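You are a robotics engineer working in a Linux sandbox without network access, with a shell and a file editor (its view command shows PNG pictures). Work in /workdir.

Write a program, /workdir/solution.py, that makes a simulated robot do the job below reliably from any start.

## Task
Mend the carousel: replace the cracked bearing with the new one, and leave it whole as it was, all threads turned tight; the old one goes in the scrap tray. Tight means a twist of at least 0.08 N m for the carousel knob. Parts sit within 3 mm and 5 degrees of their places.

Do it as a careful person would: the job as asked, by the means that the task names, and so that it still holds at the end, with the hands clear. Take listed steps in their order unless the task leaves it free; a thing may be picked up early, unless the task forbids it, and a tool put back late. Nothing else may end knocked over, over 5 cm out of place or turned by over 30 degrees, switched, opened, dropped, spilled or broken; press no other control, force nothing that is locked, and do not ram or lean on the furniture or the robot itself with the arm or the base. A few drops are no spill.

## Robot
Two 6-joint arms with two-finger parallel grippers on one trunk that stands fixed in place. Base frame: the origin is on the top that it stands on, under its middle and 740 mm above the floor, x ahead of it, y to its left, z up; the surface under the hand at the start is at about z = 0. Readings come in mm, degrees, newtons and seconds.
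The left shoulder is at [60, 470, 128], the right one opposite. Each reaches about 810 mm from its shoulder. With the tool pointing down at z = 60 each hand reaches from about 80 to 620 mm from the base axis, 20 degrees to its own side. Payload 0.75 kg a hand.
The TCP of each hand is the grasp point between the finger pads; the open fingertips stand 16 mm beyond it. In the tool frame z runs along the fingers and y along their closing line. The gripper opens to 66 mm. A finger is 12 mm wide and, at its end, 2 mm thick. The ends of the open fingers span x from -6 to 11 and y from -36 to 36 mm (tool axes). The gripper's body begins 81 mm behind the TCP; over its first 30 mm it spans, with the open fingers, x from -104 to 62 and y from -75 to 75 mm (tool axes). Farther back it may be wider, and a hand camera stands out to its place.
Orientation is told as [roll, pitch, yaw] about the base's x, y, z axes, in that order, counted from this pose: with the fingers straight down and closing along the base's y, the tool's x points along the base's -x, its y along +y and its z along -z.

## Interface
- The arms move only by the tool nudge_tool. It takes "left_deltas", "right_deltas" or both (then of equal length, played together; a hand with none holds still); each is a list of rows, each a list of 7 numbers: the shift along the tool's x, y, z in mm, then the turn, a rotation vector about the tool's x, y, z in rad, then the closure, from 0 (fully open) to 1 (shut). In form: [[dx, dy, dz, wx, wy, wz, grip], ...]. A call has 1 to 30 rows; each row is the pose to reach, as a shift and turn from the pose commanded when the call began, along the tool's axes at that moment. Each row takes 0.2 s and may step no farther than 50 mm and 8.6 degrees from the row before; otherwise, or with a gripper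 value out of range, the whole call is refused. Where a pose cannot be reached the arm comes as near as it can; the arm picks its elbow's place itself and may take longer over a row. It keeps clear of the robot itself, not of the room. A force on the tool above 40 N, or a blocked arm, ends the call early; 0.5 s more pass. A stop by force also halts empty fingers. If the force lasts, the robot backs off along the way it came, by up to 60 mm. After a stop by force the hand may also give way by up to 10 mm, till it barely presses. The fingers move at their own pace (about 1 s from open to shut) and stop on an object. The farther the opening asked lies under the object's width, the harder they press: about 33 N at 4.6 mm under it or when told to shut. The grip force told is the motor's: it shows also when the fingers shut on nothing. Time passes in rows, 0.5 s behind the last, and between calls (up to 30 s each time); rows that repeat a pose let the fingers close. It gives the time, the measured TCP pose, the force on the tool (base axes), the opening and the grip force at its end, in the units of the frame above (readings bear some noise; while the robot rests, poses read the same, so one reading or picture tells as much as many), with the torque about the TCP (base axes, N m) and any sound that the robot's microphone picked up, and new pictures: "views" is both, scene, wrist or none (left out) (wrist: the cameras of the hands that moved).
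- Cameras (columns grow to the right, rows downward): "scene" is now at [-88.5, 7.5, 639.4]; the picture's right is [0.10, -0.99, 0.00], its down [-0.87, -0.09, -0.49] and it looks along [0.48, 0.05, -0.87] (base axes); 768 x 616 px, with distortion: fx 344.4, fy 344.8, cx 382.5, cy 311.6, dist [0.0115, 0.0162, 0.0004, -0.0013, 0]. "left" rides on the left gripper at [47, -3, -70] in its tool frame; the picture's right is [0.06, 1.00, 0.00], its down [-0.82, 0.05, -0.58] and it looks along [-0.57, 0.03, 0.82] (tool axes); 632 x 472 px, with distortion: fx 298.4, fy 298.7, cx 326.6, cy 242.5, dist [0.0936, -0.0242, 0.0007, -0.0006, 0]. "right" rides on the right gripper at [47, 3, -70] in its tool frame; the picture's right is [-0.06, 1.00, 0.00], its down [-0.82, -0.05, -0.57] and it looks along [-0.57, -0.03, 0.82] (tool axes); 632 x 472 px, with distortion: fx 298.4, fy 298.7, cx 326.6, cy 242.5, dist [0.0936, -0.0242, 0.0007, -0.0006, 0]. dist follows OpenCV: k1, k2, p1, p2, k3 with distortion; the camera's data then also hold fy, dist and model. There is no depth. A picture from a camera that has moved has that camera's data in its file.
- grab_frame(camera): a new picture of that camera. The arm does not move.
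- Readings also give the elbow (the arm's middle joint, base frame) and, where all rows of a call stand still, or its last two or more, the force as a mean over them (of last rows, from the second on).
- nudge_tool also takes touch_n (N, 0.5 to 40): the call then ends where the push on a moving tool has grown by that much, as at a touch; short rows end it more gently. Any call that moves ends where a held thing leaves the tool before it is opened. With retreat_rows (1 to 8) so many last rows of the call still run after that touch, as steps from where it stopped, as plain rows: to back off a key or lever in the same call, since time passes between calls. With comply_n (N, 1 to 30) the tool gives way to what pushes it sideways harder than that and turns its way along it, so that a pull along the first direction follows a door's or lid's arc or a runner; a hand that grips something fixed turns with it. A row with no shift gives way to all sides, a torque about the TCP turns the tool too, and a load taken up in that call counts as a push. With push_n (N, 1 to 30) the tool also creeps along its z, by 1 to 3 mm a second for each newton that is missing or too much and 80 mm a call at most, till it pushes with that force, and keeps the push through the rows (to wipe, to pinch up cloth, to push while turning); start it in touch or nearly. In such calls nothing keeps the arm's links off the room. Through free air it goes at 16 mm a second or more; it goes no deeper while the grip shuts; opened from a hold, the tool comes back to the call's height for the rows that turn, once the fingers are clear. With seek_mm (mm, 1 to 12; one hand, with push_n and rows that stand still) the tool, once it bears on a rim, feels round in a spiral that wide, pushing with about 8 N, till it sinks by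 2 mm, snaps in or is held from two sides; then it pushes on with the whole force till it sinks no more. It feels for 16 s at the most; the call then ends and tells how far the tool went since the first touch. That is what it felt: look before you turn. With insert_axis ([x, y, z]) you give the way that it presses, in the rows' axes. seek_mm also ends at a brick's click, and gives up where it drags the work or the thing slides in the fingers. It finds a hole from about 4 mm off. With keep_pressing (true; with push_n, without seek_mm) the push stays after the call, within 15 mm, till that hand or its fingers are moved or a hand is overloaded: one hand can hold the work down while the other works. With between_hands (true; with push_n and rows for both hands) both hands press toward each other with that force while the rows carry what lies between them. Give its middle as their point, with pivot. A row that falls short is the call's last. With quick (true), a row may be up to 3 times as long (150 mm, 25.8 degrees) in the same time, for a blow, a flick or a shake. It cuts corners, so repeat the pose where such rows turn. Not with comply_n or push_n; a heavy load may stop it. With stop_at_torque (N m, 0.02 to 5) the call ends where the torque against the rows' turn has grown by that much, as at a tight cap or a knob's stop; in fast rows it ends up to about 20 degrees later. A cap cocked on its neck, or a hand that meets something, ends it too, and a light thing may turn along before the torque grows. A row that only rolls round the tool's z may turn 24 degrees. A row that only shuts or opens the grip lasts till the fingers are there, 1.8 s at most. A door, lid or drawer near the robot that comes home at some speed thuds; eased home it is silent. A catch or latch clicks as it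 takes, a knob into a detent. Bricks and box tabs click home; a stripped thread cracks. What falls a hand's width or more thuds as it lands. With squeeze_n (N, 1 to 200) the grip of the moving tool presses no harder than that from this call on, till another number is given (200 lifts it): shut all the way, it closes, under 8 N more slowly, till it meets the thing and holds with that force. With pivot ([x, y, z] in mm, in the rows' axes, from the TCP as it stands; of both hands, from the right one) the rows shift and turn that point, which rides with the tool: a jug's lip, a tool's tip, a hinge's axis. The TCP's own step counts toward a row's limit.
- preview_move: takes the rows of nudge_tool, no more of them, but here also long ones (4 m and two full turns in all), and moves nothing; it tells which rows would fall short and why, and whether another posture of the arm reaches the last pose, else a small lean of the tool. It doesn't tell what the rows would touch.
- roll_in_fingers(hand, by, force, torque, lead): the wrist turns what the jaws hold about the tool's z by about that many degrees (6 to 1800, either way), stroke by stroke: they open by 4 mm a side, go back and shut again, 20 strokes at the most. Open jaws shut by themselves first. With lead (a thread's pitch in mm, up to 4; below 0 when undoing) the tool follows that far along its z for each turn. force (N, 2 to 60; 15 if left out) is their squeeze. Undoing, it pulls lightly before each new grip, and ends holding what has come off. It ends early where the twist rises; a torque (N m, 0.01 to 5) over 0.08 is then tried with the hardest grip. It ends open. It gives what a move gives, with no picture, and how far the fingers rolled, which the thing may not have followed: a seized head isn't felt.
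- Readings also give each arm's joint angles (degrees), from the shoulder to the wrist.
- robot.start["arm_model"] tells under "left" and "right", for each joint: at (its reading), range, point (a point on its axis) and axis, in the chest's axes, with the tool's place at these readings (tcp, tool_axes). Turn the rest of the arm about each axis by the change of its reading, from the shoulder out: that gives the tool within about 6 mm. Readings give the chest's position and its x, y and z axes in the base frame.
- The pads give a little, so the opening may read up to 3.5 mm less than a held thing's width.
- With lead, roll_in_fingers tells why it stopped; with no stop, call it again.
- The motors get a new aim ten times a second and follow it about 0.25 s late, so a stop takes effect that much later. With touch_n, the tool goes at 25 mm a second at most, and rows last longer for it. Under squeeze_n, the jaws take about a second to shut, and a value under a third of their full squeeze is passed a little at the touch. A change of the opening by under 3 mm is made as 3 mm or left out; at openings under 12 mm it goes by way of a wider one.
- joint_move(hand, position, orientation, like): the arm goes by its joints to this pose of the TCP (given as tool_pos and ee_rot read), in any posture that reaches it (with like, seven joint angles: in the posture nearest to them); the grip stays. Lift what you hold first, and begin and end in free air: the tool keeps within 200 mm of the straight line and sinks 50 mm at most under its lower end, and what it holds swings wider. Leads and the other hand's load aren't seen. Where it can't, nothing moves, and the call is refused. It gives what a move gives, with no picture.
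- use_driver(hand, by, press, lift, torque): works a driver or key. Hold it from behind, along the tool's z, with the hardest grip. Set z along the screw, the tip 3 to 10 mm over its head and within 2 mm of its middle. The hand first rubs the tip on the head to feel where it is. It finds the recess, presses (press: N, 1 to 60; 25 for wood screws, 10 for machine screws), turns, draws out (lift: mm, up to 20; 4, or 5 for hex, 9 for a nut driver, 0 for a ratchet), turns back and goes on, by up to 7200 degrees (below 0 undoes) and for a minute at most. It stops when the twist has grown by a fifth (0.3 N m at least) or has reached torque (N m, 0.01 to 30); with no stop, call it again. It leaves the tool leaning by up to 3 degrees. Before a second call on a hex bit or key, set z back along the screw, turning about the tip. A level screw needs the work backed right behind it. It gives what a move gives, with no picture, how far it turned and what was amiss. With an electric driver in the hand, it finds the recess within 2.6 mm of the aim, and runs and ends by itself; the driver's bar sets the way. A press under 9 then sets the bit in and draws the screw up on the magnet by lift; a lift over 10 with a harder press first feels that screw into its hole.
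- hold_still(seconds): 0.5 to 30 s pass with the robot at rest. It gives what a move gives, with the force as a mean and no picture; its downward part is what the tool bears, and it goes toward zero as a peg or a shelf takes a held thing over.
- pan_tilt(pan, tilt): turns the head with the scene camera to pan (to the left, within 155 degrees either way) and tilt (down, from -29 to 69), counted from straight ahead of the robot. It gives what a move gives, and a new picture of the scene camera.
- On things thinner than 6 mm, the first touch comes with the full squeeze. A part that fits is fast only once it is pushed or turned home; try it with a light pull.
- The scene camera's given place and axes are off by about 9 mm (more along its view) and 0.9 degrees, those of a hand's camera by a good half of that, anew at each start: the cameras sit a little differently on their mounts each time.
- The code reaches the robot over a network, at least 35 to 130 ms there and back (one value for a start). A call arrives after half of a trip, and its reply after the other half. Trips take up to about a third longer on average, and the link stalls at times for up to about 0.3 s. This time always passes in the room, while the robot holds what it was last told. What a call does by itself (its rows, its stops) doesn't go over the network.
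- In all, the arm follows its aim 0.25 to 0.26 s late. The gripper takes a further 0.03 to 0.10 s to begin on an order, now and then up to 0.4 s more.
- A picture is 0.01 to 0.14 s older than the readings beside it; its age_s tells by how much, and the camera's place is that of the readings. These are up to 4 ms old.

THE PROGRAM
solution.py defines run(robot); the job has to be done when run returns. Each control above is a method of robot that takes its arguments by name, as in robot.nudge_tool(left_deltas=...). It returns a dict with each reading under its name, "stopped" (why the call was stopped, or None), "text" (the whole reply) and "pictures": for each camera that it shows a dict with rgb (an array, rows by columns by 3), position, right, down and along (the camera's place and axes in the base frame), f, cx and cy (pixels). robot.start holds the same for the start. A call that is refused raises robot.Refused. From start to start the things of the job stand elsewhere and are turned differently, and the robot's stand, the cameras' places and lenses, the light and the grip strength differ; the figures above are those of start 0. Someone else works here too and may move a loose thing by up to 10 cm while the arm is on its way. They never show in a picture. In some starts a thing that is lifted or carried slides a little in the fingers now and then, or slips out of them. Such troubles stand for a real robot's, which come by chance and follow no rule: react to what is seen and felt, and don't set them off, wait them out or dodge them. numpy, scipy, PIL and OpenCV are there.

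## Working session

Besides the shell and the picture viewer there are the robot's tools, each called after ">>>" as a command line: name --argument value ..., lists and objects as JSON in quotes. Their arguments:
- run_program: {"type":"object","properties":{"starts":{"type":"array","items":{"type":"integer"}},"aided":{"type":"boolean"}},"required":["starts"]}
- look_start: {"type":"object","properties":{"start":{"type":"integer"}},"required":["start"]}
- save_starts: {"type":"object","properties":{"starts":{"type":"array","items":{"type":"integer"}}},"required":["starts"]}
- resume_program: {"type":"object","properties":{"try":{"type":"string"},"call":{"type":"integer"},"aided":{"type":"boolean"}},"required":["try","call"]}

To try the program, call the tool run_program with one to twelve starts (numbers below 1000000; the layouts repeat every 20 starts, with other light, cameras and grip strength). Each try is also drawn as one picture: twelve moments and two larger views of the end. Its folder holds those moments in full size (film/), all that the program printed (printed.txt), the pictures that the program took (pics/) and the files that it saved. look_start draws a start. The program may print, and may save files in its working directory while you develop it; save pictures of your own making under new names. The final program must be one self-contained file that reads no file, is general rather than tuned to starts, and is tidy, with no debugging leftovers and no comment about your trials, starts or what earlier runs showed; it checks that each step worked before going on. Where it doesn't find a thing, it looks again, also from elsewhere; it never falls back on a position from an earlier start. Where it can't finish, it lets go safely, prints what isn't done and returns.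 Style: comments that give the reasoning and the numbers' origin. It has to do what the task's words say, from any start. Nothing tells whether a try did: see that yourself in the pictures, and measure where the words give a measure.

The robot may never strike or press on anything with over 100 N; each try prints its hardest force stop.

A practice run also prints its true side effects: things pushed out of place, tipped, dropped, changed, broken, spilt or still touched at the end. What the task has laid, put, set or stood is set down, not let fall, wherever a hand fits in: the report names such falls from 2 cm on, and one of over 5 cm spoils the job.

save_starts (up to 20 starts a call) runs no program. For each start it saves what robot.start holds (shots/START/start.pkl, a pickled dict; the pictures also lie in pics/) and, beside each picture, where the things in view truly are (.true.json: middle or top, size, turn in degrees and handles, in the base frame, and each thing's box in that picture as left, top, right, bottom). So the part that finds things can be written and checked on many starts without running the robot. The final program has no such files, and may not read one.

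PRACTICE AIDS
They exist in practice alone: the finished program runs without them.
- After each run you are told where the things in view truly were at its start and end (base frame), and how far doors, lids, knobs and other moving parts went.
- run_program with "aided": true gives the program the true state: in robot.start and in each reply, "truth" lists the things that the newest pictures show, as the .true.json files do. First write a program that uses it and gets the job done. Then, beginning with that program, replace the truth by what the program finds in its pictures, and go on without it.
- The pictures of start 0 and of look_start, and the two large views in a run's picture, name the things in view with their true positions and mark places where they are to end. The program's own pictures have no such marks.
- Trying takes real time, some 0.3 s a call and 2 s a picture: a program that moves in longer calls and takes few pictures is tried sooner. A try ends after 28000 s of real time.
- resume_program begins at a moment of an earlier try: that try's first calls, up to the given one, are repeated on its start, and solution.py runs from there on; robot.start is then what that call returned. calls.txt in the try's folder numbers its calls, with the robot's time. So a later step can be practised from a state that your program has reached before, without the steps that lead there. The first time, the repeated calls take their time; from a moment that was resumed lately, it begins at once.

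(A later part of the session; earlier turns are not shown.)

```bash
cd /workdir && cat final/c_*.py final/e_*.py
```

```text
# ---------------------------------------------------------------- seeing

class View:
    """A picture and the pose of its camera (axes: right, down, along)."""

    def __init__(self, picture):
        self.rgb = np.ascontiguousarray(picture["rgb"][:, :, :3])
        axes = nearest_rotation([picture["right"], picture["down"], picture["along"]])
        self.camera = Pose(picture["position"], axes.T)
        self.focal = np.array([picture["f"], picture.get("fy", picture["f"])], float)
        self.centre = np.array([picture["cx"], picture["cy"]], float)
        self.dist = np.array(picture.get("dist", np.zeros(5)), float)
        # The lens blurs light, not grey values: only in linear light does an edge keep its place.
        self.light = cv2.GaussianBlur((self.rgb.astype(np.float32) / 255) ** 2.2, (0, 0), 0.7)
        self.free = np.zeros(self.rgb.shape[:2], np.uint8)  # 1 where the robot is not in the way
        self.free[4:-4, 4:-4] = 1
        self.maps = []

    def project(self, points):
        c = self.camera.into(points)
        x, y = np.moveaxis(np.clip(c[..., :2] / np.maximum(c[..., 2:], 1), -30, 30), -1, 0)
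        k1, k2, p1, p2, k3 = self.dist
        r2 = np.minimum(x * x + y * y, 2.5)  # the lens's formula holds only as far as the corners
        gain = 1 + r2 * (k1 + r2 * (k2 + r2 * k3))
        return self.centre + self.focal * np.stack([x * gain + 2 * p1 * x * y + p2 * (r2 + 2 * x * x),
                                                    y * gain + 2 * p2 * x * y + p1 * (r2 + 2 * y * y)], -1)

    def at_height(self, pixels, z):
        matrix = np.array([[self.focal[0], 0, self.centre[0]], [0, self.focal[1], self.centre[1]], [0, 0, 1]])
        xy = cv2.undistortPoints(np.asarray(pixels, float).reshape(-1, 1, 2), matrix, self.dist).reshape(-1, 2)
        rays = np.c_[xy, np.ones(len(xy))] @ self.camera.R.T
        return self.camera.p + rays * ((z - self.camera.p[2]) / np.minimum(rays[:, 2:], -1e-3))

    def sample(self, image, pixels, how=cv2.INTER_LINEAR):
        return cv2.remap(image, np.ascontiguousarray(pixels, np.float32), None, how, borderMode=cv2.BORDER_REPLICATE)

    def shows(self, points):
        return self.sample(self.free, self.project(points)[:, None], cv2.INTER_NEAREST)[:, 0] > 0

    def covered_by(self, points, margin):
        """The pixels that a convex body of these points covers, with a margin of so many more."""
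        mask, points = np.zeros_like(self.free), points[self.camera.into(points)[:, 2] > 8]
        if len(points):
            hull = cv2.convexHull(np.round(self.project(points)).astype(np.int32))
            cv2.fillConvexPoly(mask, hull, 1)
            cv2.polylines(mask, [hull], True, 1, 2 * margin)
        return mask > 0

    def edges(self, pixels, normals, reach):
        """The likeliest edge within reach of each pixel along its normal: its offset and its contrast."""
        steps = np.arange(-reach - 1.5, reach + 1.6, 0.5)
        along = np.c_[normals[:, 1], -normals[:, 0]][:, None]
        line = pixels[:, None] + steps[:, None] * normals[:, None]
        light = sum(self.sample(self.light, line + s * along) for s in (-1, 0, 1)) / 3
        slope = np.linalg.norm(light[:, 2:] - light[:, :-2], axis=2)
        left, mid, right = slope[:, :-2], slope[:, 1:-1], slope[:, 2:]
        # Grain grows with the root of the light, so that is what a slope is measured against.
        contrast = 100 * mid / np.sqrt(light[:, 2:-2].mean(2) + 0.01) * ((mid > left) & (mid >= right))
        offset = steps[2:-2] + 0.25 * (left - right) / np.minimum(left - 2 * mid + right, -1e-9)
        best = (np.minimum(contrast, 15) * np.exp(-(steps[2:-2] / reach) ** 2)).argmax(1)
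        rows = np.arange(len(best))
        return np.clip(offset[rows, best], -reach, reach), contrast[rows, best]

    def match(self, pixels, normals, reach):
        """For every shift within reach, the share of an outline that then lies on edges running its way."""
        pad = 250
        if not self.maps:
            grey = cv2.GaussianBlur(np.sqrt(self.light + 0.01), (0, 0), 0.7)
            gx, gy = cv2.Sobel(grey, -1, 1, 0), cv2.Sobel(grey, -1, 0, 1)
            slopes = [np.linalg.norm(gx * np.cos(a) + gy * np.sin(a), axis=2) for a in np.arange(8) * np.pi / 8]
            for k in range(8):
                # Strong edges count no more than clear ones; what is hidden counts a little.
                m = cv2.GaussianBlur(np.clip((slopes[k] - slopes[k - 4]) / 0.15, 0, 1).astype(np.float32), (0, 0), 0.8)
                self.maps.append(np.pad(np.where(self.free > 0, m, 0.25), pad, constant_values=0.25))
        ways = np.round(np.arctan2(normals[:, 1], normals[:, 0]) * 8 / np.pi).astype(int) % 8
        corners, size = np.round(pixels).astype(int) + pad - reach, 2 * reach + 1
        return sum(self.maps[k][y:y + size, x:x + size] for (x, y), k in zip(corners, ways)) / len(ways)


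class Fit:
    """Lays the outline of shapes that share one axis on the edges in a picture.

    stack: (shape, height of its foot). pose: a guess. spread: the covariance of that guess.
    others: (shape, pose) of what may stand in front. The results are pose, quality (the share of the
    outline that lies on edges), score (the same with clear edges counting more, to choose between guesses)
    and weight (the inverse covariance that the picture alone gives).
    """

    def __init__(self, view, stack, pose, spread, others=()):
        self.view, self.stack, self.pose, self.others = view, stack, pose, list(others)
        self.prior, self.moved = np.linalg.inv(spread), np.zeros(6)
        self.weight, self.quality, self.score = np.zeros((6, 6)), 0.0, 0.0
        self.search(spread)
        for reach in (5, 4, 3, 2, 2):
            self.refine(reach)
        self.spread = np.linalg.inv(self.weight + self.prior)

    def outline(self):
        """The visible points of the outline, about three pixels apart, their pixels and normals."""
        view, eye = self.view, self.view.camera.p
        bodies = [(shape, self.pose.raised(h)) for shape, h in self.stack]
        rows = []
        for shape, pose in bodies:
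            contour = shape.contour(pose.into(eye), 3 * norm(pose.raised(shape.height / 2).p - eye) / view.focal[0])
            rows.append(np.c_[pose.out_of(contour[:, :3]), contour[:, 3:] @ pose.R.T])
        rows = np.vstack(rows)
        rows = rows[view.shows(rows[:, :3])]
        for shape, pose in bodies + self.others:
            rows = rows[~shape.hides(pose.into(eye), pose.into(rows[:, :3]))]
        pixels = view.project(rows[:, :3])
        along = unit(view.project(rows[:, :3] + 0.1 * rows[:, 3:]) - pixels)
        return rows[:, :3], pixels, np.c_[-along[:, 1], along[:, 0]]

    def slopes(self, points):
        """How the points' pixels change with a shift and with a turn about the foot."""
        pixels = self.view.project(points)
        shift = np.stack([self.view.project(points + 0.01 * e) - pixels for e in np.eye(3)], -1) / 0.01
        return np.concatenate([shift, np.cross((points - self.pose.p)[:, None], shift)], -1)

    def move(self, change):
        self.pose = self.pose.moved(change)
        self.moved += change

    def search(self, spread):
        """Tries all likely shifts and sizes of the outline in the picture, and moves to the best."""
        points, pixels, normals = self.outline()
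        if len(points) < 15:
            return
        slopes = self.slopes(points)
        scatter = slopes.mean(0) @ spread @ slopes.mean(0).T + 4 * np.eye(2)
        reach = int(min(3 * np.sqrt(scatter.diagonal().max()), 120))
        shifts = np.stack(np.meshgrid(*[np.arange(-reach, reach + 1)] * 2), -1)
        unlikely = np.einsum("ijk,kl,ijl->ij", shifts, np.linalg.inv(scatter), shifts)
        sight, arms = points.mean(0) - self.view.camera.p, pixels - pixels.mean(0)
        size = min(np.sqrt(sight @ spread[:3, :3] @ sight) / (sight @ sight), 0.12)
        best = (-np.inf, 0 * arms)
        for s in np.linspace(-2, 2, 2 * min(int(size * np.linalg.norm(arms, axis=1).mean()), 6) + 3):
            score = self.view.match(pixels + arms * s * size, normals, reach) - 0.01 * (unlikely + s * s)
            if score.max() > best[0]:
                best = (score.max(), arms * s * size + shifts.reshape(-1, 2)[score.argmax()])
        J = slopes.reshape(-1, 6)
        self.move(np.linalg.solve(J.T @ J / len(points) + self.prior, J.T @ best[1].ravel() / len(points)))

    def refine(self, reach):
        points, pixels, normals = self.outline()
        self.quality = self.score = 0.0
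        if len(points) < 15:
            return
        offset, contrast = self.view.edges(pixels, normals, reach)
        J = np.einsum("ni,nij->nj", normals, self.slopes(points))
        change = np.zeros(6)
        for _ in range(5):
            # Neighbouring points err alike, so each counts as if it were off by a whole pixel.
            trust = np.clip((contrast - 1) / 5, 0, 1) / (1 + ((offset - J @ change) / (0.3 * reach)) ** 2) ** 2
            self.weight = J.T @ (J * trust[:, None])
            change = np.linalg.solve(self.weight + self.prior, J.T @ (trust * offset) - self.prior @ self.moved)
        self.move(change)
        on_edge = (abs(offset - J @ change) < 0.8) & (contrast > 2.5)
        self.quality, self.score = on_edge.mean(), (on_edge * np.minimum(contrast / 10, 1)).mean()


def best_fit(view, stack, guess, spread, others=(), good=0.7):
    """A fit tries shifts and sizes, but only small leans, and may catch on wrong edges. While it ends poorly,
    it starts again from leaning guesses, and then from where the best has ended."""
    best = Fit(view, stack, guess, spread, others)
    variances, axes = np.linalg.eigh(spread[3:, 3:])
    leans = [sign * 1.3 * np.sqrt(v) * axis for v, axis in zip(variances, axes.T) for sign in (-1, 1)]
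    leans = [lean for lean in leans if norm(np.cross(lean, guess.axis)) > np.radians(1.5)]
    for _ in range(3):
        middle = Pose(guess.raised(stack[-1][1] / 2 + stack[-1][0].height / 2).p)
        for lean in [0 * UP] + leans:
            if best.quality < good:
                leaning = middle.moved(np.r_[0, 0, 0, lean]) @ middle.inverse() @ guess
                best = max(best, Fit(view, stack, leaning, spread, others), key=lambda fit: fit.quality)
        guess = best.pose
    return best


# ---------------------------------------------------------------- the table as a whole

LEAFLET_HEIGHT = 265.0
CELL = 5.0
GRID = np.stack(np.meshgrid(np.arange(-100, 720, CELL), np.arange(-750, 750, CELL), [0.0], indexing="ij"), -1)[:, :, 0]
ARMS_FEET = (GRID[..., 0] < 170) & (abs(GRID[..., 1]) > 360)  # each has a box that looks much like the tray


def read_map(values, points):
    return ndimage.map_coordinates(values, (points - GRID[0, 0])[:, :2].T / CELL, order=1, mode="nearest")


def distance_to(cells):
    return CELL * np.minimum(cv2.distanceTransform(np.uint8(~cells), cv2.DIST_L2, 5), cells.size)


def distance_to_leaflet(taken):
    """Of the cells that are taken, all may be the leaflet's that lie beyond the arms' feet and in an area 80 mm wide."""
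    return distance_to((distance_to(~taken) > 40) & (GRID[..., 0] > 250)) - 40


def room_over(clearance, points):
    """How far points are from the head's leaning post, the wall, and what may stand where the table is not bare.
    That is taken to rise from its edge by 2 in 1, as the leaflet's face does; the leaflet's sides are upright."""
    (x, y, z), leaflet = points.T, distance_to_leaflet(clearance < 0)
    from_leaflet = np.max([read_map(leaflet, points), read_map(leaflet, points - np.outer(z / 2, X)), z - LEAFLET_HEIGHT], 0)
    return np.min([np.hypot(x + 0.24 * z - 12, y) - 45, GRID[clearance > 0, 0].max() - x,
                   0.45 * z + 0.9 * read_map(clearance, points), 0.9 * from_leaflet], 0)


class Survey:
    """The table in a picture from high above it.

    tints: redness, blueness and brightness, as logarithms against the table's own colour, which cancels the light.
    """

    def __init__(self, view):
        self.view, self.pixels = view, view.project(GRID)
        light = np.log(view.light + 0.004)
        shown = view.sample(view.free, self.pixels) > 0
        before_robot = np.argsort(np.linalg.norm((GRID[shown] - 230 * X) * [2, 1, 0], axis=1))[:7000]
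        red, green, blue = np.moveaxis(light - np.median(view.sample(light, self.pixels)[shown][before_robot], 0), -1, 0)
        self.tints = np.dstack([red - green, blue - green, green])

    def clearance(self, known=()):
        """For each cell of the grid, how far it is from any thing but the known ones; below zero within one."""
        smooth = cv2.GaussianBlur(self.tints, (0, 0), 1.5)
        # Sun and shade tint the table a little, and softly; things do so strongly, or have sharp edges.
        change = cv2.morphologyEx(smooth, cv2.MORPH_GRADIENT, np.ones((5, 5)))
        bare = (abs(smooth) < [0.25, 0.35, 1.6]).all(2) & (change < [0.12, 0.14, 0.4]).all(2) & (self.view.free > 0)
        bare = cv2.morphologyEx(self.on_grid(bare), cv2.MORPH_OPEN, np.ones((7, 7)))
        labels = ndimage.label(bare)[0]
        sizes = np.bincount(labels.ravel(), bare.ravel())
        table = sizes[labels] > 0.3 * sizes.max()  # smaller areas are the blank panels of the leaflet
        hidden = np.zeros_like(table)
        for shape, pose in (body for thing in known for body in thing.bodies()):
            outline = pose.out_of(shape.contour(pose.into(self.view.camera.p), 5)[:, :3])
            hidden |= self.on_grid(self.view.covered_by(np.vstack([outline, level(outline)]), 13)) > 0
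        # The leaflet stands across the table, and goes on behind a thing that hides it.
        leaflet = distance_to_leaflet(~table & ~hidden) < CELL
        across = ndimage.label(leaflet | hidden, np.outer([0, 1, 0], [1, 1, 1]))[0]
        table = (table | hidden) & ~(hidden & np.isin(across, across[leaflet]))
        return distance_to(~table) - distance_to(table)

    def on_grid(self, mask):
        return np.pad(self.view.sample(np.uint8(mask), self.pixels, cv2.INTER_NEAREST)[1:-1, 1:-1], 1)

    def unlike(self, thing):
        """For each pixel, by how many times the usual scatter its colour differs from this thing's."""
        return np.linalg.norm((self.tints - thing.colour) / thing.scatter, axis=2)

    def patches(self, thing, height):
        """Places where a patch of this thing's colour and size shows at this height, each with a score, the best first."""
        likeness = np.exp(-0.5 * self.unlike(thing) ** 2).astype(np.float32) * self.view.free
        above = self.view.sample(cv2.GaussianBlur(likeness, (0, 0), 1), self.view.project(GRID + height * UP))
        size = 0.6 * thing.shape.radius / CELL
        score = cv2.GaussianBlur(above, (0, 0), size) - cv2.GaussianBlur(above, (0, 0), 2.5 * size)
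        peaks = (score == cv2.dilate(score, np.ones((9, 9)))) & (score > 0.03) & ~ARMS_FEET
        return sorted(zip(score[peaks], GRID[peaks]), key=lambda peak: -peak[0])

    def filling(self, fit, thing):
        """By how much a fitted outline is fuller of this thing's colour than the table around it is."""
        outline, coloured = fit.outline()[0], np.uint8(self.unlike(thing) < np.linalg.norm(self.tints / thing.scatter, axis=2))
        within, wider = (self.view.covered_by(np.vstack([outline, level(outline)]), margin) for margin in (1, 7))
        return cv2.mean(coloured, np.uint8(within))[0] - cv2.mean(coloured, np.uint8(wider & ~within))[0]

    def find(self, thing):
        """The fit of the carousel or the tray at a patch of its colour or else near its last place; or None."""
        yaws = np.arange(0, np.pi, np.pi / 12) if thing.shape is TRAY else [0]
        patches = self.patches(thing, min(0.7 * thing.shape.height, 55))  # a carousel's colour is that of its dish
        guesses = [(place, 17) for _, place in patches[:6]] + ([(level(thing.pose.p), 45)] if thing.pose else [])
        for place, doubt in guesses:
            spread = spread_of([doubt, doubt, 6], [1, 1, 8])
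            fits = [best_fit(self.view, thing.stack(), Pose(place, turn(yaw * UP)), spread, good=0.45) for yaw in yaws]
            fit = max(fits, key=lambda fit: fit.score * self.filling(fit, thing))
            if fit.quality > 0.45:
                return fit
        return None

    def places(self, part, carousel, known):
        """The likeliest places for a part: on the table, in or on a thing that stands there, or on the carousel."""
        clearance, rise, found = self.clearance(known), 0.6 * part.shape.height, []
        around = (part.shape.radius + 30) * np.array([heading(azimuth) for azimuth in np.arange(24) * np.pi / 12])
        for score, place in self.patches(part, rise):
            within = [thing for thing in known if norm(level(place - thing.pose.p)) < thing.shape.radius]
            in_the_open = np.mean(read_map(clearance, place + around) > 0)  # unlike a drawing, or a bit of the robot
            if in_the_open > 0.3 and all(thing.shape in (TRAY, DISH, DISC) for thing in within):
                found.append((score / 3, place + 4 * UP) if within else (score * in_the_open ** 2, place))
        for radius, height in carousel.floors():
            found += [(score / 3, place + height * UP) for score, place in self.patches(part, height + rise)
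                      if part.shape.radius < norm(level(place - carousel.pose.p)) < radius]
        return [place for _, place in sorted(found, key=lambda patch: -patch[0])[:3]]


def unlike_in_fit(fit, part):
    """By how many times the usual scatter the colour within a fitted outline differs from this part's."""
    within = fit.view.covered_by(fit.outline()[0], 1) & (fit.view.free > 0)
    return np.median(Survey(fit.view).unlike(part)[within])
```

```bash
cd /workdir && cat final/d_*.py
```

```text
# ---------------------------------------------------------------- an arm

class Trouble(Exception):
    """A step did not work."""


class FellShort(Trouble):
    """The robot found no joints for a row."""


TCP = Pose([0, 0, 0])
JOINTS = [0, 1, 3, 4, 5, 6]  # the readings list seven joints; the third is not fitted to these arms
FULL_OPENING = 66.0
FINGERTIP = np.array([3.9, 0, 15.6])
STIFFNESS = 1000 * np.array([43, 230, 240, 10, 100, 10])  # N mm per radian, from the joints' lag under a load
ARM_LENGTH = 600.0  # from the shoulder to the wrist's bend, with the elbow not quite straight


def box(*spans):
    """Points that fill a box; each span is (from, to, count)."""
    return np.stack(np.meshgrid(*[np.linspace(*span) for span in spans]), -1).reshape(-1, 3)


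# Points of the hand in the tool's frame: along the edges of one finger, from its inner face;
# and in the camera, the gripper's body, its overhang and the wrist.
FINGER = np.linspace([(9.2, 0, 15.6)] * 2 + [(-1.4, 0, 15.6)] * 2,
                     [(23, 27, -48), (23, 27, -65), (-16, 27, -65), (-16, 0, -65)], 13).reshape(-1, 3)
BODY = np.vstack([box((30, 70, 4), (-21, 21, 4), (-58, -77, 2)), box((-30, 62, 7), (-75, 75, 11), (-81, -111, 2)),
                  box((-104, -45, 5), (-25, 25, 4), (-81, -111, 2)), box((-40, 40, 4), (-40, 40, 4), (-135, -235, 5))])


def fingers(opening):
    return [(FINGER + Y * opening / 2) * [1, side, 1] for side in (-1, 1)]


def hand_points(opening):
    return np.vstack([BODY] + fingers(opening))


class Arm:
    """Moves an arm in true coordinates.

    The true joints differ from the read ones by offsets, which are learnt from the hand's camera. The read
    joints trail the command by their sag and, in the way that they last moved, by their friction (play);
    both are learnt from the readings and added to the command.
    """

    def __init__(self, robot, hand):
        self.robot, self.hand = robot, hand
        model = robot.start["arm_model"][hand]
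        chest = Pose(robot.start["chest position"], nearest_rotation(robot.start["chest axes"]).T)
        self.at, self.range = np.radians(model["at"])[JOINTS], np.radians(model["range"])[JOINTS]
        self.pivots = chest.out_of(np.array(model["point"])[JOINTS])
        self.axes = unit(np.array(model["axis"])[JOINTS]) @ chest.R.T
        self.home = chest @ Pose(model["tcp"], nearest_rotation(model["tool_axes"]).T)
        self.shoulder, self.roll_sense = self.pivots[1], np.sign(self.axes[5] @ self.home.axis)
        self.offsets = np.zeros(6)
        self.lag = np.radians([[0, -0.8, -0.65, 0, -0.2, 0], [0.3, 0.5, 0.45, 0.2, 0.15, 0.3]]).T  # sag, play
        self.lag_spread = np.array([np.diag(np.radians([sag, 0.1]) ** 2) for sag in (0.05, 0.3, 0.3, 0.05, 0.3, 0.05)])
        self.way, self.closure, self.load = np.zeros(6), 0.0, None
        self.aim, self.sent = None, None  # the true joints last aimed at, and the command that was sent for them
        self.take(robot.start)
        self.told_mount = self.forward(self.read).inverse() @ View(robot.start["pictures"][hand]).camera
        self.mount = self.first_mount = self.told_mount

    # Kinematics.

    def chain(self, joints):
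        """The tool's pose at these joints, and each joint's axis and pivot."""
        frame, axes, pivots = TCP, [], []
        for axis, pivot, angle in zip(self.axes, self.pivots, joints - self.at):
            axes.append(frame.R @ axis)
            pivots.append(frame.out_of(pivot))
            R = turn(axis * angle)
            frame = frame @ Pose(pivot - R @ pivot, R)
        return frame @ self.home, np.array(axes), np.array(pivots)

    def forward(self, joints):
        return self.chain(joints)[0]

    def inverse(self, target, near, held=TCP, spin=False):
        """The joints that bring a frame held in the tool to the target; with spin, turned any way about its axis.

        The two rolling joints of the wrist stay as near as they can to where they are asked, which settles
        the spin and keeps them calm where they line up.
        """
        joints, stay = near.copy(), np.diag([0, 0, 0, 4, 0, 4])
        for _ in range(40):
            tool, axes, pivots = self.chain(joints)
            pose = tool @ held
            miss = pose.way_to_axis(target) if spin else pose.way_to(target)
            turning = axes - spin * np.outer(axes @ pose.axis, pose.axis)
            J = np.vstack([np.cross(axes, pose.p - pivots).T, 200 * turning.T, stay])  # a radian counts as 200 mm
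            step = np.linalg.solve(J.T @ J + np.eye(6), J.T @ np.r_[miss[:3], 200 * miss[3:], stay @ (near - joints)])
            joints += step / max(1, abs(step).max() / 0.3)
            if abs(step).max() < 1e-5:
                break
        return joints

    def bearing_of(self, point):
        return np.arctan2(*(point - self.shoulder)[1::-1])

    def facing(self, point, tilt, roll=0.0):
        """A tool pose in the arm's own plane: fingers down, then raised outward by tilt, the camera underneath."""
        return Pose(point, turn(self.bearing_of(point) * UP) @ upright_in_tool(tilt).T @ turn(np.radians(roll) * UP))

    def drawn_in(self, tool):
        """This pose of the tool, brought nearer to the shoulder as far as the arm's length demands."""
        wrist = tool.out_of(self.home.into(self.pivots[4])) - self.shoulder
        return tool + min(np.sqrt(ARM_LENGTH ** 2 - wrist[2] ** 2) - norm(level(wrist)), 0) * unit(level(wrist))

    def lifted(self, joints, height):
        """Joints that have the TCP at least this high above where these have it, the tool turned alike if the wrist allows."""
        tool = self.forward(joints)
        if tool.p[2] > height - 10:
            return joints
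        high = self.inverse(self.drawn_in(Pose(level(tool.p) + height * UP, tool.R)), joints)
        eased = np.r_[high[:4], min(high[4], self.range[4, 1] - np.radians(12)), high[5]]
        return self.inverse(Pose(self.forward(high).p, self.forward(eased).R), high)

    def solve(self, target, held=TCP, spin=False):
        """True joints for a pose, the elbow up; None if it is out of reach."""
        swing = self.at[0] + self.axes[0, 2] * (self.bearing_of(target.p) - self.bearing_of(self.pivots[4]))
        closing = (target @ held.inverse()).R[:, 1] @ self.facing(target.p, 0).R
        roll = 0 if spin else np.arctan2(-closing[0], closing[1])
        joints = self.inverse(target, np.r_[swing, np.radians([0, 70, 0, 70]), roll * self.roll_sense], held, spin)
        miss = (self.forward(joints) @ held).way_to_axis(target)
        inside = abs(joints - self.offsets - self.range.mean(1)) < np.diff(self.range).ravel() / 2 - np.radians(3)
        return joints if norm(miss[:3]) < 0.3 and norm(miss[3:]) < 0.005 and inside.all() else None

    # Readings.

    @property
    def joints(self):
        return self.read + self.offsets

    @property
    def tool(self):
        return self.forward(self.joints)

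    @property
    def roll(self):
        return np.degrees(self.aim[5]) * self.roll_sense

    def take(self, reply):
        """Keeps a reply's readings. The tool's pose is told more finely than the joints, so it refines them."""
        told = Pose(reply[self.hand + "_tool_pos"],
                    Rotation.from_euler("xyz", reply[self.hand + "_ee_rot"], degrees=True).as_matrix() @ TOOL_DOWN)
        self.read = self.inverse(told, np.radians(reply[self.hand + "_joint angles"])[JOINTS])
        self.opening = reply[self.hand + "_gripper_width"]
        self.twist = -told.axis @ reply[self.hand + "_ft_torque"]
        return reply

    # Motion.

    def anchor(self, joints):
        """Goes to these joints by an absolute command, so that the command is known from then on."""
        sent, like = joints - self.offsets + self.lag[:, 0], np.zeros(7)
        command, like[JOINTS] = self.forward(sent), np.degrees(sent)
        angles = Rotation.from_matrix(command.R @ TOOL_DOWN).as_euler("xyz", degrees=True)
        self.take(self.robot.joint_move(hand=self.hand, position=command.p.tolist(), orientation=angles.tolist(),
                                        like=like.tolist()))
        self.aim, self.sent = joints.copy(), sent

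    def send(self, rows, **options):
        """Plays rows. A call that ends early leaves the command where the hand is."""
        rows = [[*map(float, row), self.closure] for row in rows]
        reply = self.take(self.robot.nudge_tool(**{self.hand + "_deltas": rows}, **options))
        if reply["stopped"] or "out of reach" in reply["text"]:
            self.aim, self.sent, self.way = self.joints, self.read.copy(), np.zeros(6)
            if not reply["stopped"]:
                raise FellShort(f"the {self.hand} arm fell short of a pose")
            if "stop_at_torque" not in options:
                raise Trouble(f"the {self.hand} arm was stopped: {reply['stopped']}")
        return reply

    def play(self, commands):
        """Commands these joints, one after the other, with rows between where a step is too long for one."""
        rows = [self.sent]
        for command in commands:
            step = self.forward(rows[-1]).way_to(self.forward(command))
            count = int(max(norm(step[:3]) / 42, np.degrees(norm(step[3:])) / 7.5)) + 1
            rows += list(np.linspace(rows[-1], command, count + 1)[1:])
        for first in range(1, len(rows), 30):
            start = self.forward(self.sent).inverse()
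            self.send([TCP.way_to(start @ self.forward(row)) for row in rows[first:first + 30]])
            self.sent = rows[first:first + 30][-1]

    def go(self, end, step=35.0, free=True):
        """Moves to these true joints, by about step mm a row; free: through free air."""
        if end is None:
            raise Trouble(f"a pose is out of the {self.hand} arm's reach")
        try:
            self.follow(self.path(self.joints if free else self.aim, end, step), free)
        except FellShort:  # that may happen to a row in which the rolling joints line up exactly
            self.follow(self.path(self.joints, end, step), free)

    def path(self, start, end, step):
        """Straight in height and reach, on an arc about the shoulder."""
        rest = np.array([0, 1, 1, 1, 1, 1])
        whole = self.forward(start).way_to(self.forward(end))
        turning = np.degrees(max(norm(whole[3:]), abs(end - start)[[0, 3, 5]].max()))
        count = int(np.ceil(1.6 * max(norm(whole[:3]) / step, turning / 6, 0.1)))
        a, b = self.forward(start * rest).p, self.forward(end * rest).p
        path = [start]
        for t in np.sin(np.arange(1, count + 1) / count * np.pi / 2) ** 2:  # easing in and out
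            joints = start + t * (end - start)
            path.append(joints - joints * rest + self.inverse(Pose(a + t * (b - a), self.forward(joints * rest).R), joints * rest))
        return path

    def follow(self, path, free):
        """Commands a path of true joints with sag and play added; in free air, learns from where it ends."""
        aims, mark = [], path[0]
        for joints in path[1:]:
            moving = abs(joints - mark) > np.radians(0.05)
            self.way = np.where(moving, np.sign(joints - mark), self.way)
            mark = np.where(moving, joints, mark)
            aims.append(joints - self.offsets + self.lag[:, 0] + self.lag[:, 1] * self.way)
        self.aim = path[-1].copy()
        self.play(aims + aims[-1:])
        travel = np.ptp(path, axis=0)
        self.lag_spread[[1, 2, 4], 0, 0] += (0.015 * travel[1:3].sum()) ** 2  # the sag changes with the posture
        self.lag_spread[:, 0, 0] += np.radians(0.02) ** 2
        telling = free & (travel > np.radians(0.7))
        telling[[3, 5]] &= abs(self.read[4]) > np.radians(25)  # lined up, the rolling joints stand in for each other
        for j in np.flatnonzero(telling):
            h, spread = np.array([1, self.way[j]]), self.lag_spread[j]
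            gain = spread @ h / (h @ spread @ h + np.radians(0.12) ** 2)  # a joint lands within 0.12 degrees
            self.lag[j] += gain * np.clip(aims[-1][j] - self.read[j] - h @ self.lag[j], -0.015, 0.015)
            spread -= np.outer(gain, h @ spread)

    def settle(self, end, held=TCP, within=0.6):
        """Goes to these joints precisely. The joints stick in small steps, so each further try takes a run-up."""
        self.go(end)
        for attempt in range(6):
            miss = (self.tool @ held).way_to_axis(self.forward(end) @ held)
            if norm(miss[:3] * [1, 1, 0.4]) < within * (1 + 0.15 * attempt) and norm(miss[3:]) < np.radians(0.8):
                break
            back = self.inverse(self.forward(end) + 9 * UP, end) - end
            back[0] = np.radians(0.9) * (-self.way[0] or 1)
            self.follow([self.joints] + [end + back * t for t in (1, 1, 0.65, 0.35, 0.15, 0.05, 0)], True)

    def lower(self, ground, held, heights):
        """Lowers a held thing through these heights over a pose until something holds it up. Returns the height
        at which it was held up, or None.

        The force reading is too rough for that; but a hand that is held up falls behind its aim, and
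        3.5 mm (some 4 N) within three steps is more than sticking joints explain.
        """
        behind = [(self.tool.p - self.forward(self.aim).p)[2]]
        for height in heights:
            self.go(self.inverse(ground.raised(height), self.aim, held, spin=True), step=8, free=False)
            behind.append(ground.into((self.tool @ held).p)[2] - height)
            if behind[-1] > min(behind[-4:]) + 3.5:
                return height + behind[-1]
        return None

    def exert(self, joints, force):
        """Pushes with this force while held at these joints. A command straight into the work would also
        push sideways, about as hard; so each joint is wound up by just its share of the force."""
        tool, axes, pivots = self.chain(joints)
        self.go(joints + np.cross(axes, tool.out_of(FINGERTIP) - pivots) @ force / STIFFNESS, step=10, free=False)

    def relax(self):
        """Commands the place where the hand is, so that it neither presses nor creeps."""
        end = self.read + self.lag[:, 0]
        count = int(norm(self.forward(self.sent).p - self.forward(end).p) / 15) + 1
        self.aim, self.way = self.joints, np.zeros(6)
        self.play(np.linspace(self.sent, end, count + 1)[1:])

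    def roll_to(self, roll, pace=22, **options):
        """Turns the last joint alone, by pace degrees a row. Returns whether the call was stopped before its end."""
        degrees = roll - self.roll
        count = int(abs(degrees) / pace) + 1
        for rows in np.array_split(np.arange(count), (count + 29) // 30):
            angles = np.radians(degrees) / count * np.arange(1, len(rows) + 1)
            if self.send([[0, 0, 0, 0, 0, angle] for angle in angles], **options)["stopped"]:
                return True
            change = np.r_[np.zeros(5), angles[-1] * self.roll_sense]
            self.aim, self.sent = self.aim + change, self.sent + change
        return False

    def open_to(self, opening, **options):
        self.closure = float(np.clip(1 - opening / FULL_OPENING, 0, 1))
        self.send([np.zeros(6)], **options)

    # The hand's camera.

    def look(self):
        view = View(self.send([np.zeros(6)], views="wrist")["pictures"][self.hand])
        view.camera = self.tool @ self.mount
        for finger in fingers(self.opening):
            view.free[view.covered_by(self.tool.out_of(finger), 3)] = 0
        return view

    def find_fingertips(self):
        """The camera sits some mm off its told place: the fingertips in its picture tell where."""
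        view = View(self.robot.grab_frame(camera=self.hand)["pictures"][self.hand])
        view.camera = self.told_mount
        fit = best_fit(view, [(fingertips(FULL_OPENING), 0)], TCP, spread_of([5, 5, 7], 0.5), good=0.9)
        self.first_mount = self.mount = fit.pose.inverse() @ self.told_mount
        return fit.quality > 0.85

    # What Calibration needs: how far the joints and the camera's shift and turn are likely to be off.
    likely_errors = np.r_[np.radians([0.6, 0.5, 0.6, 2.5, 2, 3]), 0.3, 0.3, 0.3, np.radians([0.5, 0.5, 0.5])]

    def mount_with(self, errors):
        return Pose(FINGERTIP).moved(errors[6:]) @ Pose(-FINGERTIP) @ self.first_mount

    def camera_with(self, errors, read):
        return self.forward(read + errors[:6]) @ self.mount_with(errors)

    def adopt(self, errors):
        self.offsets, self.mount = errors[:6], self.mount_with(errors)


class Head:
    """The scene camera."""

    likely_errors = np.r_[6, 6, 8, np.radians([0.6, 0.6, 0.6])]

    def __init__(self, robot):
        self.robot, self.errors, self.read = robot, np.zeros(6), None

    def look(self, pan=0, tilt=62):
        view = View(self.robot.pan_tilt(pan=pan, tilt=tilt)["pictures"]["scene"])
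        self.read = view.camera
        view.camera = self.camera_with(self.errors, self.read)
        return view

    def camera_with(self, errors, read):
        return read @ TCP.moved(errors)

    def adopt(self, errors):
        self.errors = errors


class Calibration:
    """The carousel stands upright on the table and shows much outline: sightings of it, while it is still
    untouched, tell the errors of both arms and of the head, and bring all three into one frame."""

    def __init__(self, eyes, guess):
        self.eyes, self.guess, self.sightings = eyes, level(guess.p), []

    def add(self, eye, view, fit):
        """Returns the carousel's pose as all sightings so far give it."""
        both = np.kron(np.eye(2), view.camera.R)
        spread = np.linalg.inv(fit.weight + np.linalg.inv(spread_of(50, 20))) + spread_of(0.4, 0.15)
        root = np.linalg.cholesky(np.linalg.inv(both.T @ spread @ both)).T
        self.sightings.append((self.eyes.index(eye), eye.read, view.camera.inverse() @ fit.pose, root))
        scales = [e.likely_errors for e in self.eyes] + [np.array([50, 50])]

        def unpack(x):
            *errors, shift = np.split(x * np.concatenate(scales), np.cumsum([len(s) for s in scales[:-1]]))
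            return errors, Pose(self.guess + np.r_[shift, 0])

        def misses(x):
            errors, carousel = unpack(x)
            return np.concatenate([x] + [
                root @ seen.way_to_axis(self.eyes[i].camera_with(errors[i], read).inverse() @ carousel)
                for i, read, seen, root in self.sightings])

        self.result = least_squares(misses, np.zeros(sum(map(len, scales))))
        if self.result.cost > 10 * len(self.sightings):  # chance gives 2.5 for the five measures of each
            raise Trouble("the sightings of the carousel do not agree")
        errors, carousel = unpack(self.result.x)
        for e, found in zip(self.eyes, errors):
            e.adopt(found)
        return carousel
```

```bash
cd /workdir && sed -n 1,345p final/f_job.py
```

```text
# ---------------------------------------------------------------- the job

SPINDLE_TOP = BASE.height
THREAD_START = 155.3  # the knob's foot when it rests on the stud's first turn
STROKE = 150  # the wrist rolls 175 degrees to either side
TRAVEL_HEIGHT = 215.0  # of the TCP: fingertips and load then pass over the whole carousel, which is 175 high
TILTS = (-35, 50)  # of the fingers at the table: beyond, the gripper's body or the camera would touch it first
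AIMS = 0.8 * np.array([0 * X, 0 * X, 0 * X, X, -X, Y, -Y])  # at the spindle as it was seen; then aside, in case that was amiss
SLACK = 20  # by so much the fingers open round a part on the table; wider, they would need more room


class Job:
    def __init__(self, robot):
        self.head, self.arms = Head(robot), [Arm(robot, "left"), Arm(robot, "right")]
        self.old = Part("cracked bearing", BEARING, (0.32, -0.58, -1.1), seat=32, grip=10.5, width=34.3, tilt=45)
        self.new = Part("new bearing", BEARING, (-0.17, 0.34, 0.8), seat=32, grip=10.5, width=34.3, tilt=45)
        self.knob = Part("carousel knob", KNOB, (0.41, -1.4, -1.0), seat=149, grip=11, width=25.7, tilt=0,
                         leans=(63, 90, 180), waist=17)
        self.above = [Part("ring dish", DISH, (0.49, 0.47, -0.5), seat=48, grip=21, width=24.7, tilt=25, leans=(14,)),
                      Part("spacer sleeve", SPACER, (-0.13, 0.25, -2.4), seat=78, grip=22, width=16, tilt=25),
                      Part("earring disc", DISC, (-0.17, 0.25, -0.2), seat=112, grip=16, width=25.5, tilt=25, leans=(14,)),
                      Part("walnut collar", COLLAR, (0.4, -0.22, -1.75), seat=136, grip=9.5, width=27, tilt=25), self.knob]
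        self.carousel = Carousel([self.old] + self.above, self.above[0].colour)
        self.tray = Thing("scrap tray", TRAY, (-0.28, 0.53, -1.05))
        self.parts = [self.old, self.new] + self.above
        self.holder, self.clearance, self.spots = None, np.full(GRID.shape[:2], 100.0), {}
        self.calibrated = self.pressed = self.tight = False

    def standing(self, but=None):
        return [thing for thing in [self.carousel, self.tray] + self.parts if thing.stands and thing is not but]

    def bodies(self, but):
        return [body for thing in self.standing(but) for body in thing.bodies()]

    def in_tray(self, part):
        return part.stands and self.tray.stands and TRAY.outside(self.tray.pose.into(part.pose.p)) < -TRAY.wall

    # Getting about.

    def resting(self, arm):
        """Beside the table's middle, out of the other arm's way and of the scene camera's sight."""
        return arm.solve(arm.facing(level(arm.shoulder) + [230, 0, 300], 0))

    def rest(self, *arms):
        for arm in arms:
            if norm(arm.tool.p - arm.forward(self.resting(arm)).p) > 30:
                self.travel(arm, self.resting(arm))

    def use(self, arm):
        self.rest(*(other for other in self.arms if other is not arm))
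        return arm

    def travel(self, arm, end):
        """Straight up, across above everything, and straight down."""
        if end is None:
            raise Trouble(f"a place is out of the {arm.hand} arm's reach")
        for height in (TRAVEL_HEIGHT, LEAFLET_HEIGHT + 45):
            up, across = arm.lifted(arm.joints, height), arm.lifted(end, height)
            passed = [arm.forward(joints).out_of(hand_points(FULL_OPENING)) for joints in np.linspace(up, across, 12)[1:-1]]
            if room_over(self.clearance, np.vstack(passed)).min() > 0:
                break
        if not np.array_equal(up, arm.joints):
            arm.go(up)
        if across is not end:
            arm.go(across)
        arm.go(end)

    def roomiest(self, options, opening, but):
        """options: (arm, tool pose, cost). Of those within reach, finds the one that costs least and leaves the hand
        most room, there and on its way in. Returns its arm, its joints and that room in mm, up to 12."""
        ranked = []
        for arm, tool, cost in options:
            way_in = [tool.raised(-back) for back in (0, 15, 30, 45)]
            way_in += [way_in[-1] + up * UP for up in np.arange(40, TRAVEL_HEIGHT - way_in[-1].p[2], 40)]
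            points = np.vstack([pose.out_of(hand_points(opening + 4)) for pose in way_in])
            room = np.clip(room_over(self.clearance, points), 0, 12)
            for shape, pose in self.bodies(but):
                near = np.linalg.norm(points - pose.p, axis=1) < np.hypot(shape.radius, shape.height) + 12
                room[near] = np.minimum(room[near], shape.distance(pose.into(points[near])))
            ranked.append((cost + norm(12 - room), arm, tool, room.min()))
        for _, arm, tool, room in sorted(ranked, key=lambda option: option[0]):
            if (joints := arm.solve(tool)) is not None:
                return arm, joints, room
        return None, None, 0

    def stance(self, arm, place, held, opening, but, side=None):
        """Joints that hold a part upright at this place, from this side if the hand has room there; and that room."""
        bearing = arm.bearing_of(place)
        best = 0 if side is None else np.clip(np.degrees(side - bearing), -60, 60)
        return self.roomiest([(arm, Pose(place, turn((bearing + np.radians(aside)) * UP)) @ held.inverse(), 0.1 * abs(aside - best))
                              for aside in (best, 0, -20, 20, -40, 40, -60, 60)], opening, but)[1:]

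    def over_spindle(self, arm, held):
        self.travel(arm, arm.solve(self.carousel.pose.raised(SPINDLE_TOP + 15), held, spin=True))

    # Looking.

    def refit(self, arm, thing, spread):
        """Looks for a thing near its last place, with the hand's camera. Returns the fit, or None."""
        view, guess = arm.look(), thing.pose
        if guess.leaning() < 4:
            guess = Pose(guess.p, turn_onto(guess.axis, UP) @ guess.R)
        others = self.bodies(but=thing) + ([(arm.load[0].shape, arm.tool @ arm.load[1])] if arm.load else [])
        fit = Fit(view, thing.stack(), guess, spread, others)
        if fit.quality < 0.6:  # it may be farther off than was thought
            fit = max(fit, Fit(view, thing.stack(), guess, spread + spread_of([8, 8, 0], 0), others), key=lambda fit: fit.quality)
        if fit.quality < 0.5:
            return None
        thing.pose, thing.stands = fit.pose, True
        return fit

    def sight(self, arm, thing, spread):
        if (fit := self.refit(arm, thing, spread)) is None:
            thing.stands = False
            raise Trouble(f"the {thing.name} is not where it was")
        return fit

    def hover(self, arm, thing):
        """Goes to where the hand's camera sees a thing from above everything."""
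        place, out = level(thing.pose.p) + TRAVEL_HEIGHT * UP, heading(arm.bearing_of(thing.pose.p))
        options = [(arm, arm.facing(place - back * out, tilt), rank)
                   for rank, (back, tilt) in enumerate([(70, 10), (100, 20), (130, 28), (30, 0)])]
        self.travel(arm, self.roomiest(options, FULL_OPENING, thing)[1])

    def overview(self, arm, thing):
        self.hover(arm, thing)
        return self.sight(arm, thing, spread_of([8, 8, 1.5], [0.5, 0.5, 6]))

    def shows_on_spindle(self, part, height):
        """Looks whether a part is topmost on the spindle, its foot near this height, and notes the answer."""
        parts = self.carousel.parts
        parts[part] = height
        if whole := self.refit(part.arm, self.carousel, spread_of([6, 6, 1.5], 0.5)):
            axis, under = self.carousel.pose, self.carousel.stack()[:-1]
            axis = Fit(whole.view, under, axis, spread_of(1.5, 0.5), [(part.shape, axis.raised(height))]).pose
            others = [(shape, axis.raised(foot)) for shape, foot in under]
            fit = Fit(whole.view, part.stack(), axis.raised(height), spread_of([0.7, 0.7, 3], 0.5), others)
            seen = axis.into(fit.pose.p)[2]
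            if fit.quality > 0.5 and abs(seen - height) < 6:
                parts[part] = seen if part is self.knob else part.seat
                return True
        del parts[part]
        return False

    def holds(self, arm):
        return arm.load is not None and abs(arm.opening - arm.load[0].width) < 3

    def check_hold(self, arm, insist=True):
        """The held part's pose in the tool as the hand's camera shows it now: it may have slid in the fingers."""
        (part, held), view = arm.load, arm.look()
        if not self.holds(arm):
            raise Trouble(f"the {part.name} is not between the fingers")
        fit = Fit(view, part.stack(), arm.tool @ held, spread_of([0.7, 0.5, 0.7], [0.5, 1, 0.5], arm.tool.R))
        slid = best_fit(view, part.stack(), arm.tool @ held, spread_of([4, 0.5, 4], [1, 5, 1], arm.tool.R), good=0.6)
        if slid.quality > fit.quality + 0.1:
            fit = slid
        if fit.quality > 0.4:
            arm.load = part, arm.tool.inverse() @ fit.pose
        elif insist:
            raise Trouble(f"the {part.name} does not sit in the fingers as it should")
        return arm.load[1]

    def recognise(self, arm, part, place):
        """The fit of a part at this place, in whichever way it rests there."""
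        view, others, spread = arm.look(), self.bodies(but=part), spread_of([6, 6, 2], [3, 3, 8])
        fit = max((Fit(view, part.stack(), rest, spread, others) for rest in part.rests(place)), key=lambda fit: fit.score)
        return best_fit(view, part.stack(), fit.pose, spread, others, good=0.55)

    # Finding things.

    def views(self):
        """Pictures of the table for as long as more are wanted: the head's, then each hand's from high above."""
        for pan, tilt in ((0, 62), (0, 62), (30, 55), (-30, 55), (15, 62), (-15, 62)):
            self.rest(*self.arms)
            yield self.head.look(pan, tilt)
        for arm in self.arms:
            for swing in np.radians([30, 65, 100]) * -np.sign(arm.shoulder[1]):
                self.travel(self.use(arm), arm.solve(arm.facing(level(arm.shoulder) + 280 * heading(swing) + 320 * UP, 0)))
                yield arm.look()

    def locate(self, thing):
        for view in self.views():
            if (fit := Survey(view).find(thing)) is not None:
                thing.pose, thing.stands = Pose(level(fit.pose.p), fit.pose.R), True
                return
        raise Trouble(f"the {thing.name} is nowhere to be seen")

    def shows_at(self, part, place):
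        """Sends a hand to look from above whether a part is at this place, and notes how it rests there."""
        looks = [(arm, arm.facing(place, tilt).raised(-back), 0.2 * (back + tilt) + 0.02 * norm(place - arm.shoulder))
                 for arm in self.arms for tilt in (0, 15, 30, 45) for back in (75, 110, 150, 200)]
        arm, joints, room = self.roomiest(looks, FULL_OPENING, part)
        if room > 5:
            self.travel(self.use(arm), joints)
            fit = self.recognise(arm, part, place)
            # Of all the ways to lie, one fits any tangle of edges fairly well: the colour has to agree too.
            if fit.quality > (0.55 if fit.pose.leaning() < 25 else 0.7) and unlike_in_fit(fit, part) < 3:
                part.pose, part.stands = fit.pose, True
        return part.stands

    def look_for(self, part):
        """From afar a small part is just a patch of colour, so a hand goes and looks at the likeliest one.
        If it is not there, it may have been moved meanwhile: so each look begins with a new picture."""
        tried = []
        for view in self.views():
            if places := Survey(view).places(part, self.carousel, self.standing()):
                tried.append(min(places, key=lambda place: sum(norm(place - other) < 15 for other in tried)))
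                if self.shows_at(part, tried[-1]):
                    return
        raise Trouble(f"the {part.name} is nowhere to be seen")

    def back_on_spindle(self, part):
        """A part that slips out over the spindle comes to rest on it."""
        if [other.seat for other in self.parts[1:]].index(part.seat) != len(self.carousel.parts):
            return False
        self.hover(self.use(part.arm), self.carousel)
        if not self.shows_on_spindle(part, THREAD_START - 2 if part is self.knob else part.seat):
            self.carousel.stands = self.refit(part.arm, self.carousel, spread_of([8, 8, 1.5], 0.5)) is not None
        return part in self.carousel.parts

    def calibrate(self):
        for arm in self.arms:
            if not arm.find_fingertips():
                print(f"The {arm.hand} camera does not show the fingertips well.")
        self.locate(self.carousel)
        self.rest(*self.arms)
        calibration, view = Calibration(self.arms + [self.head], self.carousel.pose), self.head.look()
        self.carousel.pose = calibration.add(self.head, view, Fit(view, self.carousel.stack(), self.carousel.pose, spread_of(20, 2)))
        for arm in self.arms:
            spread, good = spread_of(20, 3), 0
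            for back, z, tilt, roll in ((110, 270, 20, 0), (90, 195, 45, 0), (100, 230, 30, 35), (100, 230, 30, -35),
                                        (0, 225, 0, -100), (0, 225, 0, 100)):
                place = self.carousel.pose.p + z * UP - back * heading(arm.bearing_of(self.carousel.pose.p))
                tool = arm.drawn_in(arm.facing(place, tilt, roll))
                if norm(tool.p - place) < 60 and (joints := arm.solve(tool)) is not None:
                    arm.go(joints)
                    view = arm.look()
                    fit = best_fit(view, self.carousel.stack(), self.carousel.pose, spread)
                    if fit.quality > 0.6:
                        self.carousel.pose, spread, good = calibration.add(arm, view, fit), spread_of(6, 1.5), good + 1
            if good < 3:
                raise Trouble(f"the {arm.hand} camera does not show the carousel")
            self.rest(arm)
        self.calibrated = True

    def share_out(self):
        """The arm that is nearer to the tray sees to the bearings while the other holds the base down.
        The upper parts go to the arm that is nearer to the carousel; in doubt, to that other one."""
        def away(arm, thing):
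            return norm(level(thing.pose.p - arm.shoulder))

        self.old.arm, self.holder = sorted(self.arms, key=lambda arm: away(arm, self.tray))
        self.new.arm = self.old.arm
        for part in self.above:
            part.arm = min(self.arms, key=lambda arm: away(arm, self.carousel) - 30 * (arm is self.holder))

    def map_table(self):
        self.rest(*self.arms)
        self.clearance = Survey(self.head.look()).clearance(self.standing())

    def take_stock(self):
        """Finds what is lost, and chooses where to lay the parts aside."""
        lost = [part for part in self.parts if not (part.stands or part in self.carousel.parts or self.back_on_spindle(part))]
        for thing in (self.carousel, self.tray):
            if not thing.stands:
                self.locate(thing)
        if self.holder is None:
            self.share_out()
        self.map_table()
        for part in lost:
            self.look_for(part)
            self.map_table()
        self.spots = {}
        for part in sorted(self.above, key=lambda part: -part.shape.radius):
            if part in self.carousel.parts and self.old in self.carousel.parts:
                self.spots[part] = self.free_spot(part.arm, part, part.tilt)

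    def free_spot(self, arm, part, *tilts):
        """A place for a part that leaves room for it and for the hand at these tilts, also on the way from the carousel."""
        def in_reach(arm, tilt, farthest=np.inf):
            """The wrist, 200 mm behind the TCP, has to stay between 105 and 500 mm from the shoulder."""
            reach, out = np.linalg.norm(level(spots - arm.shoulder), axis=1), 200 * np.sin(np.radians(tilt))
            return np.minimum(reach - max(105 + out, 210), min(500 + out, farthest) - reach)

        def from_place(place, shift=0):
            return np.linalg.norm(level(spots + shift - place), axis=1)

        spots, centre, shoulder = GRID[::2, ::2].reshape(-1, 3), level(self.carousel.pose.p), level(arm.shoulder)
        outward, bearing = unit(spots - shoulder), np.arctan2(*(spots - shoulder).T[1::-1])
        margins = [np.full(len(spots), 25.0), spots[:, 0] + 30, read_map(self.clearance, spots) - 70,
                   from_place(0 * X, 50 * outward) - 140,  # the hand overhangs toward the head's post
                   from_place(centre - 150 * heading(self.holder.bearing_of(centre))) - 45]  # the holding hand's camera hangs low
        margins += [in_reach(arm, tilt) for tilt in tilts]
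        for t in np.linspace(0.9, 0.3, 7):
            r, a = t * from_place(shoulder) + (1 - t) * norm(centre - shoulder), t * bearing + (1 - t) * arm.bearing_of(centre)
            passed = shoulder + r[:, None] * np.c_[np.cos(a), np.sin(a), 0 * a]
            margins.append(np.where(np.linalg.norm(passed - centre, axis=1) > 180, read_map(self.clearance, passed) - 45, 25))
        margins += [from_place(centre, -back * outward) - 150 for back in (0, 65, 130)]  # the hand lies toward the shoulder
        for thing, place in [(thing, thing.pose.p) for thing in self.standing()] + list(self.spots.items()):
            margins.append(from_place(place) - thing.shape.radius - max(part.shape.radius, 25) - 25)
        for ahead in (70, 140) if min(tilts) < -10 else ():  # leaning outward, the overhang comes down beyond the part
            margins.append(read_map(self.clearance, spots + ahead * outward) - 60)
            margins += [from_place(thing.pose.p, ahead * outward) - thing.shape.radius - 60 for thing in self.standing()]
        for_its_arm = np.minimum(in_reach(part.arm, part.tilt, 500) - 25, 0)
        return spots[np.argmax(np.min(margins, 0) + 0.3 * for_its_arm - 0.02 * from_place(centre))]

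    # Taking and putting.

    def reach_round(self, arm, thing, height, stance, held, opening):
        """Brings the open fingers round the part whose foot is so high on this thing. Returns the part's pose."""
        if stance is None:
            raise Trouble(f"the {thing.name} is out of the {arm.hand} arm's reach")
        arm.open_to(opening)
        self.overview(arm, thing)
        spread = spread_of([4, 4, 1.5], [0.5, 0.5, 4])
        for back, move in ((45, lambda joints: self.travel(arm, joints)), (15, arm.go)):
            move(arm.inverse(thing.pose.raised(height), stance, held + back * UP, spin=True))
            spread = self.sight(arm, thing, spread).spread + spread_of(1, 0.4)
        arm.settle(arm.inverse(thing.pose.raised(height), stance, held, spin=True), held, within=0.8)
        return thing.pose.raised(height)

    def reach_spindle(self, part):
        height = self.carousel.parts[part]
        stance, _ = self.stance(part.arm, self.carousel.pose.raised(height).p, part.held, FULL_OPENING, self.carousel)
        return self.reach_round(part.arm, self.carousel, height, stance, part.held, FULL_OPENING)

    def grip(self, arm, part, pose, squeeze=33):
        """Shuts the fingers, which bring the part into their middle plane. Returns its pose in the tool."""
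        arm.open_to(0, squeeze_n=squeeze)
        if abs(arm.opening - part.width) > 2.5:
            raise Trouble(f"the fingers did not shut on the {part.name}")
        seen = arm.tool.inverse() @ pose
        return Pose(seen.p * [1, 0, 1], turn_onto(seen.axis, unit(seen.axis * [1, 0, 1])) @ seen.R)

    def let_go(self, arm, opening=FULL_OPENING):
        arm.relax()
        arm.load = None
        arm.open_to(opening)
        arm.go(arm.inverse(arm.tool.raised(-45), arm.joints))

    def lift_off_spindle(self, arm):
        arm.go(arm.inverse(self.carousel.pose.raised(SPINDLE_TOP + 15), arm.aim, arm.load[1], spin=True), step=12, free=False)
```

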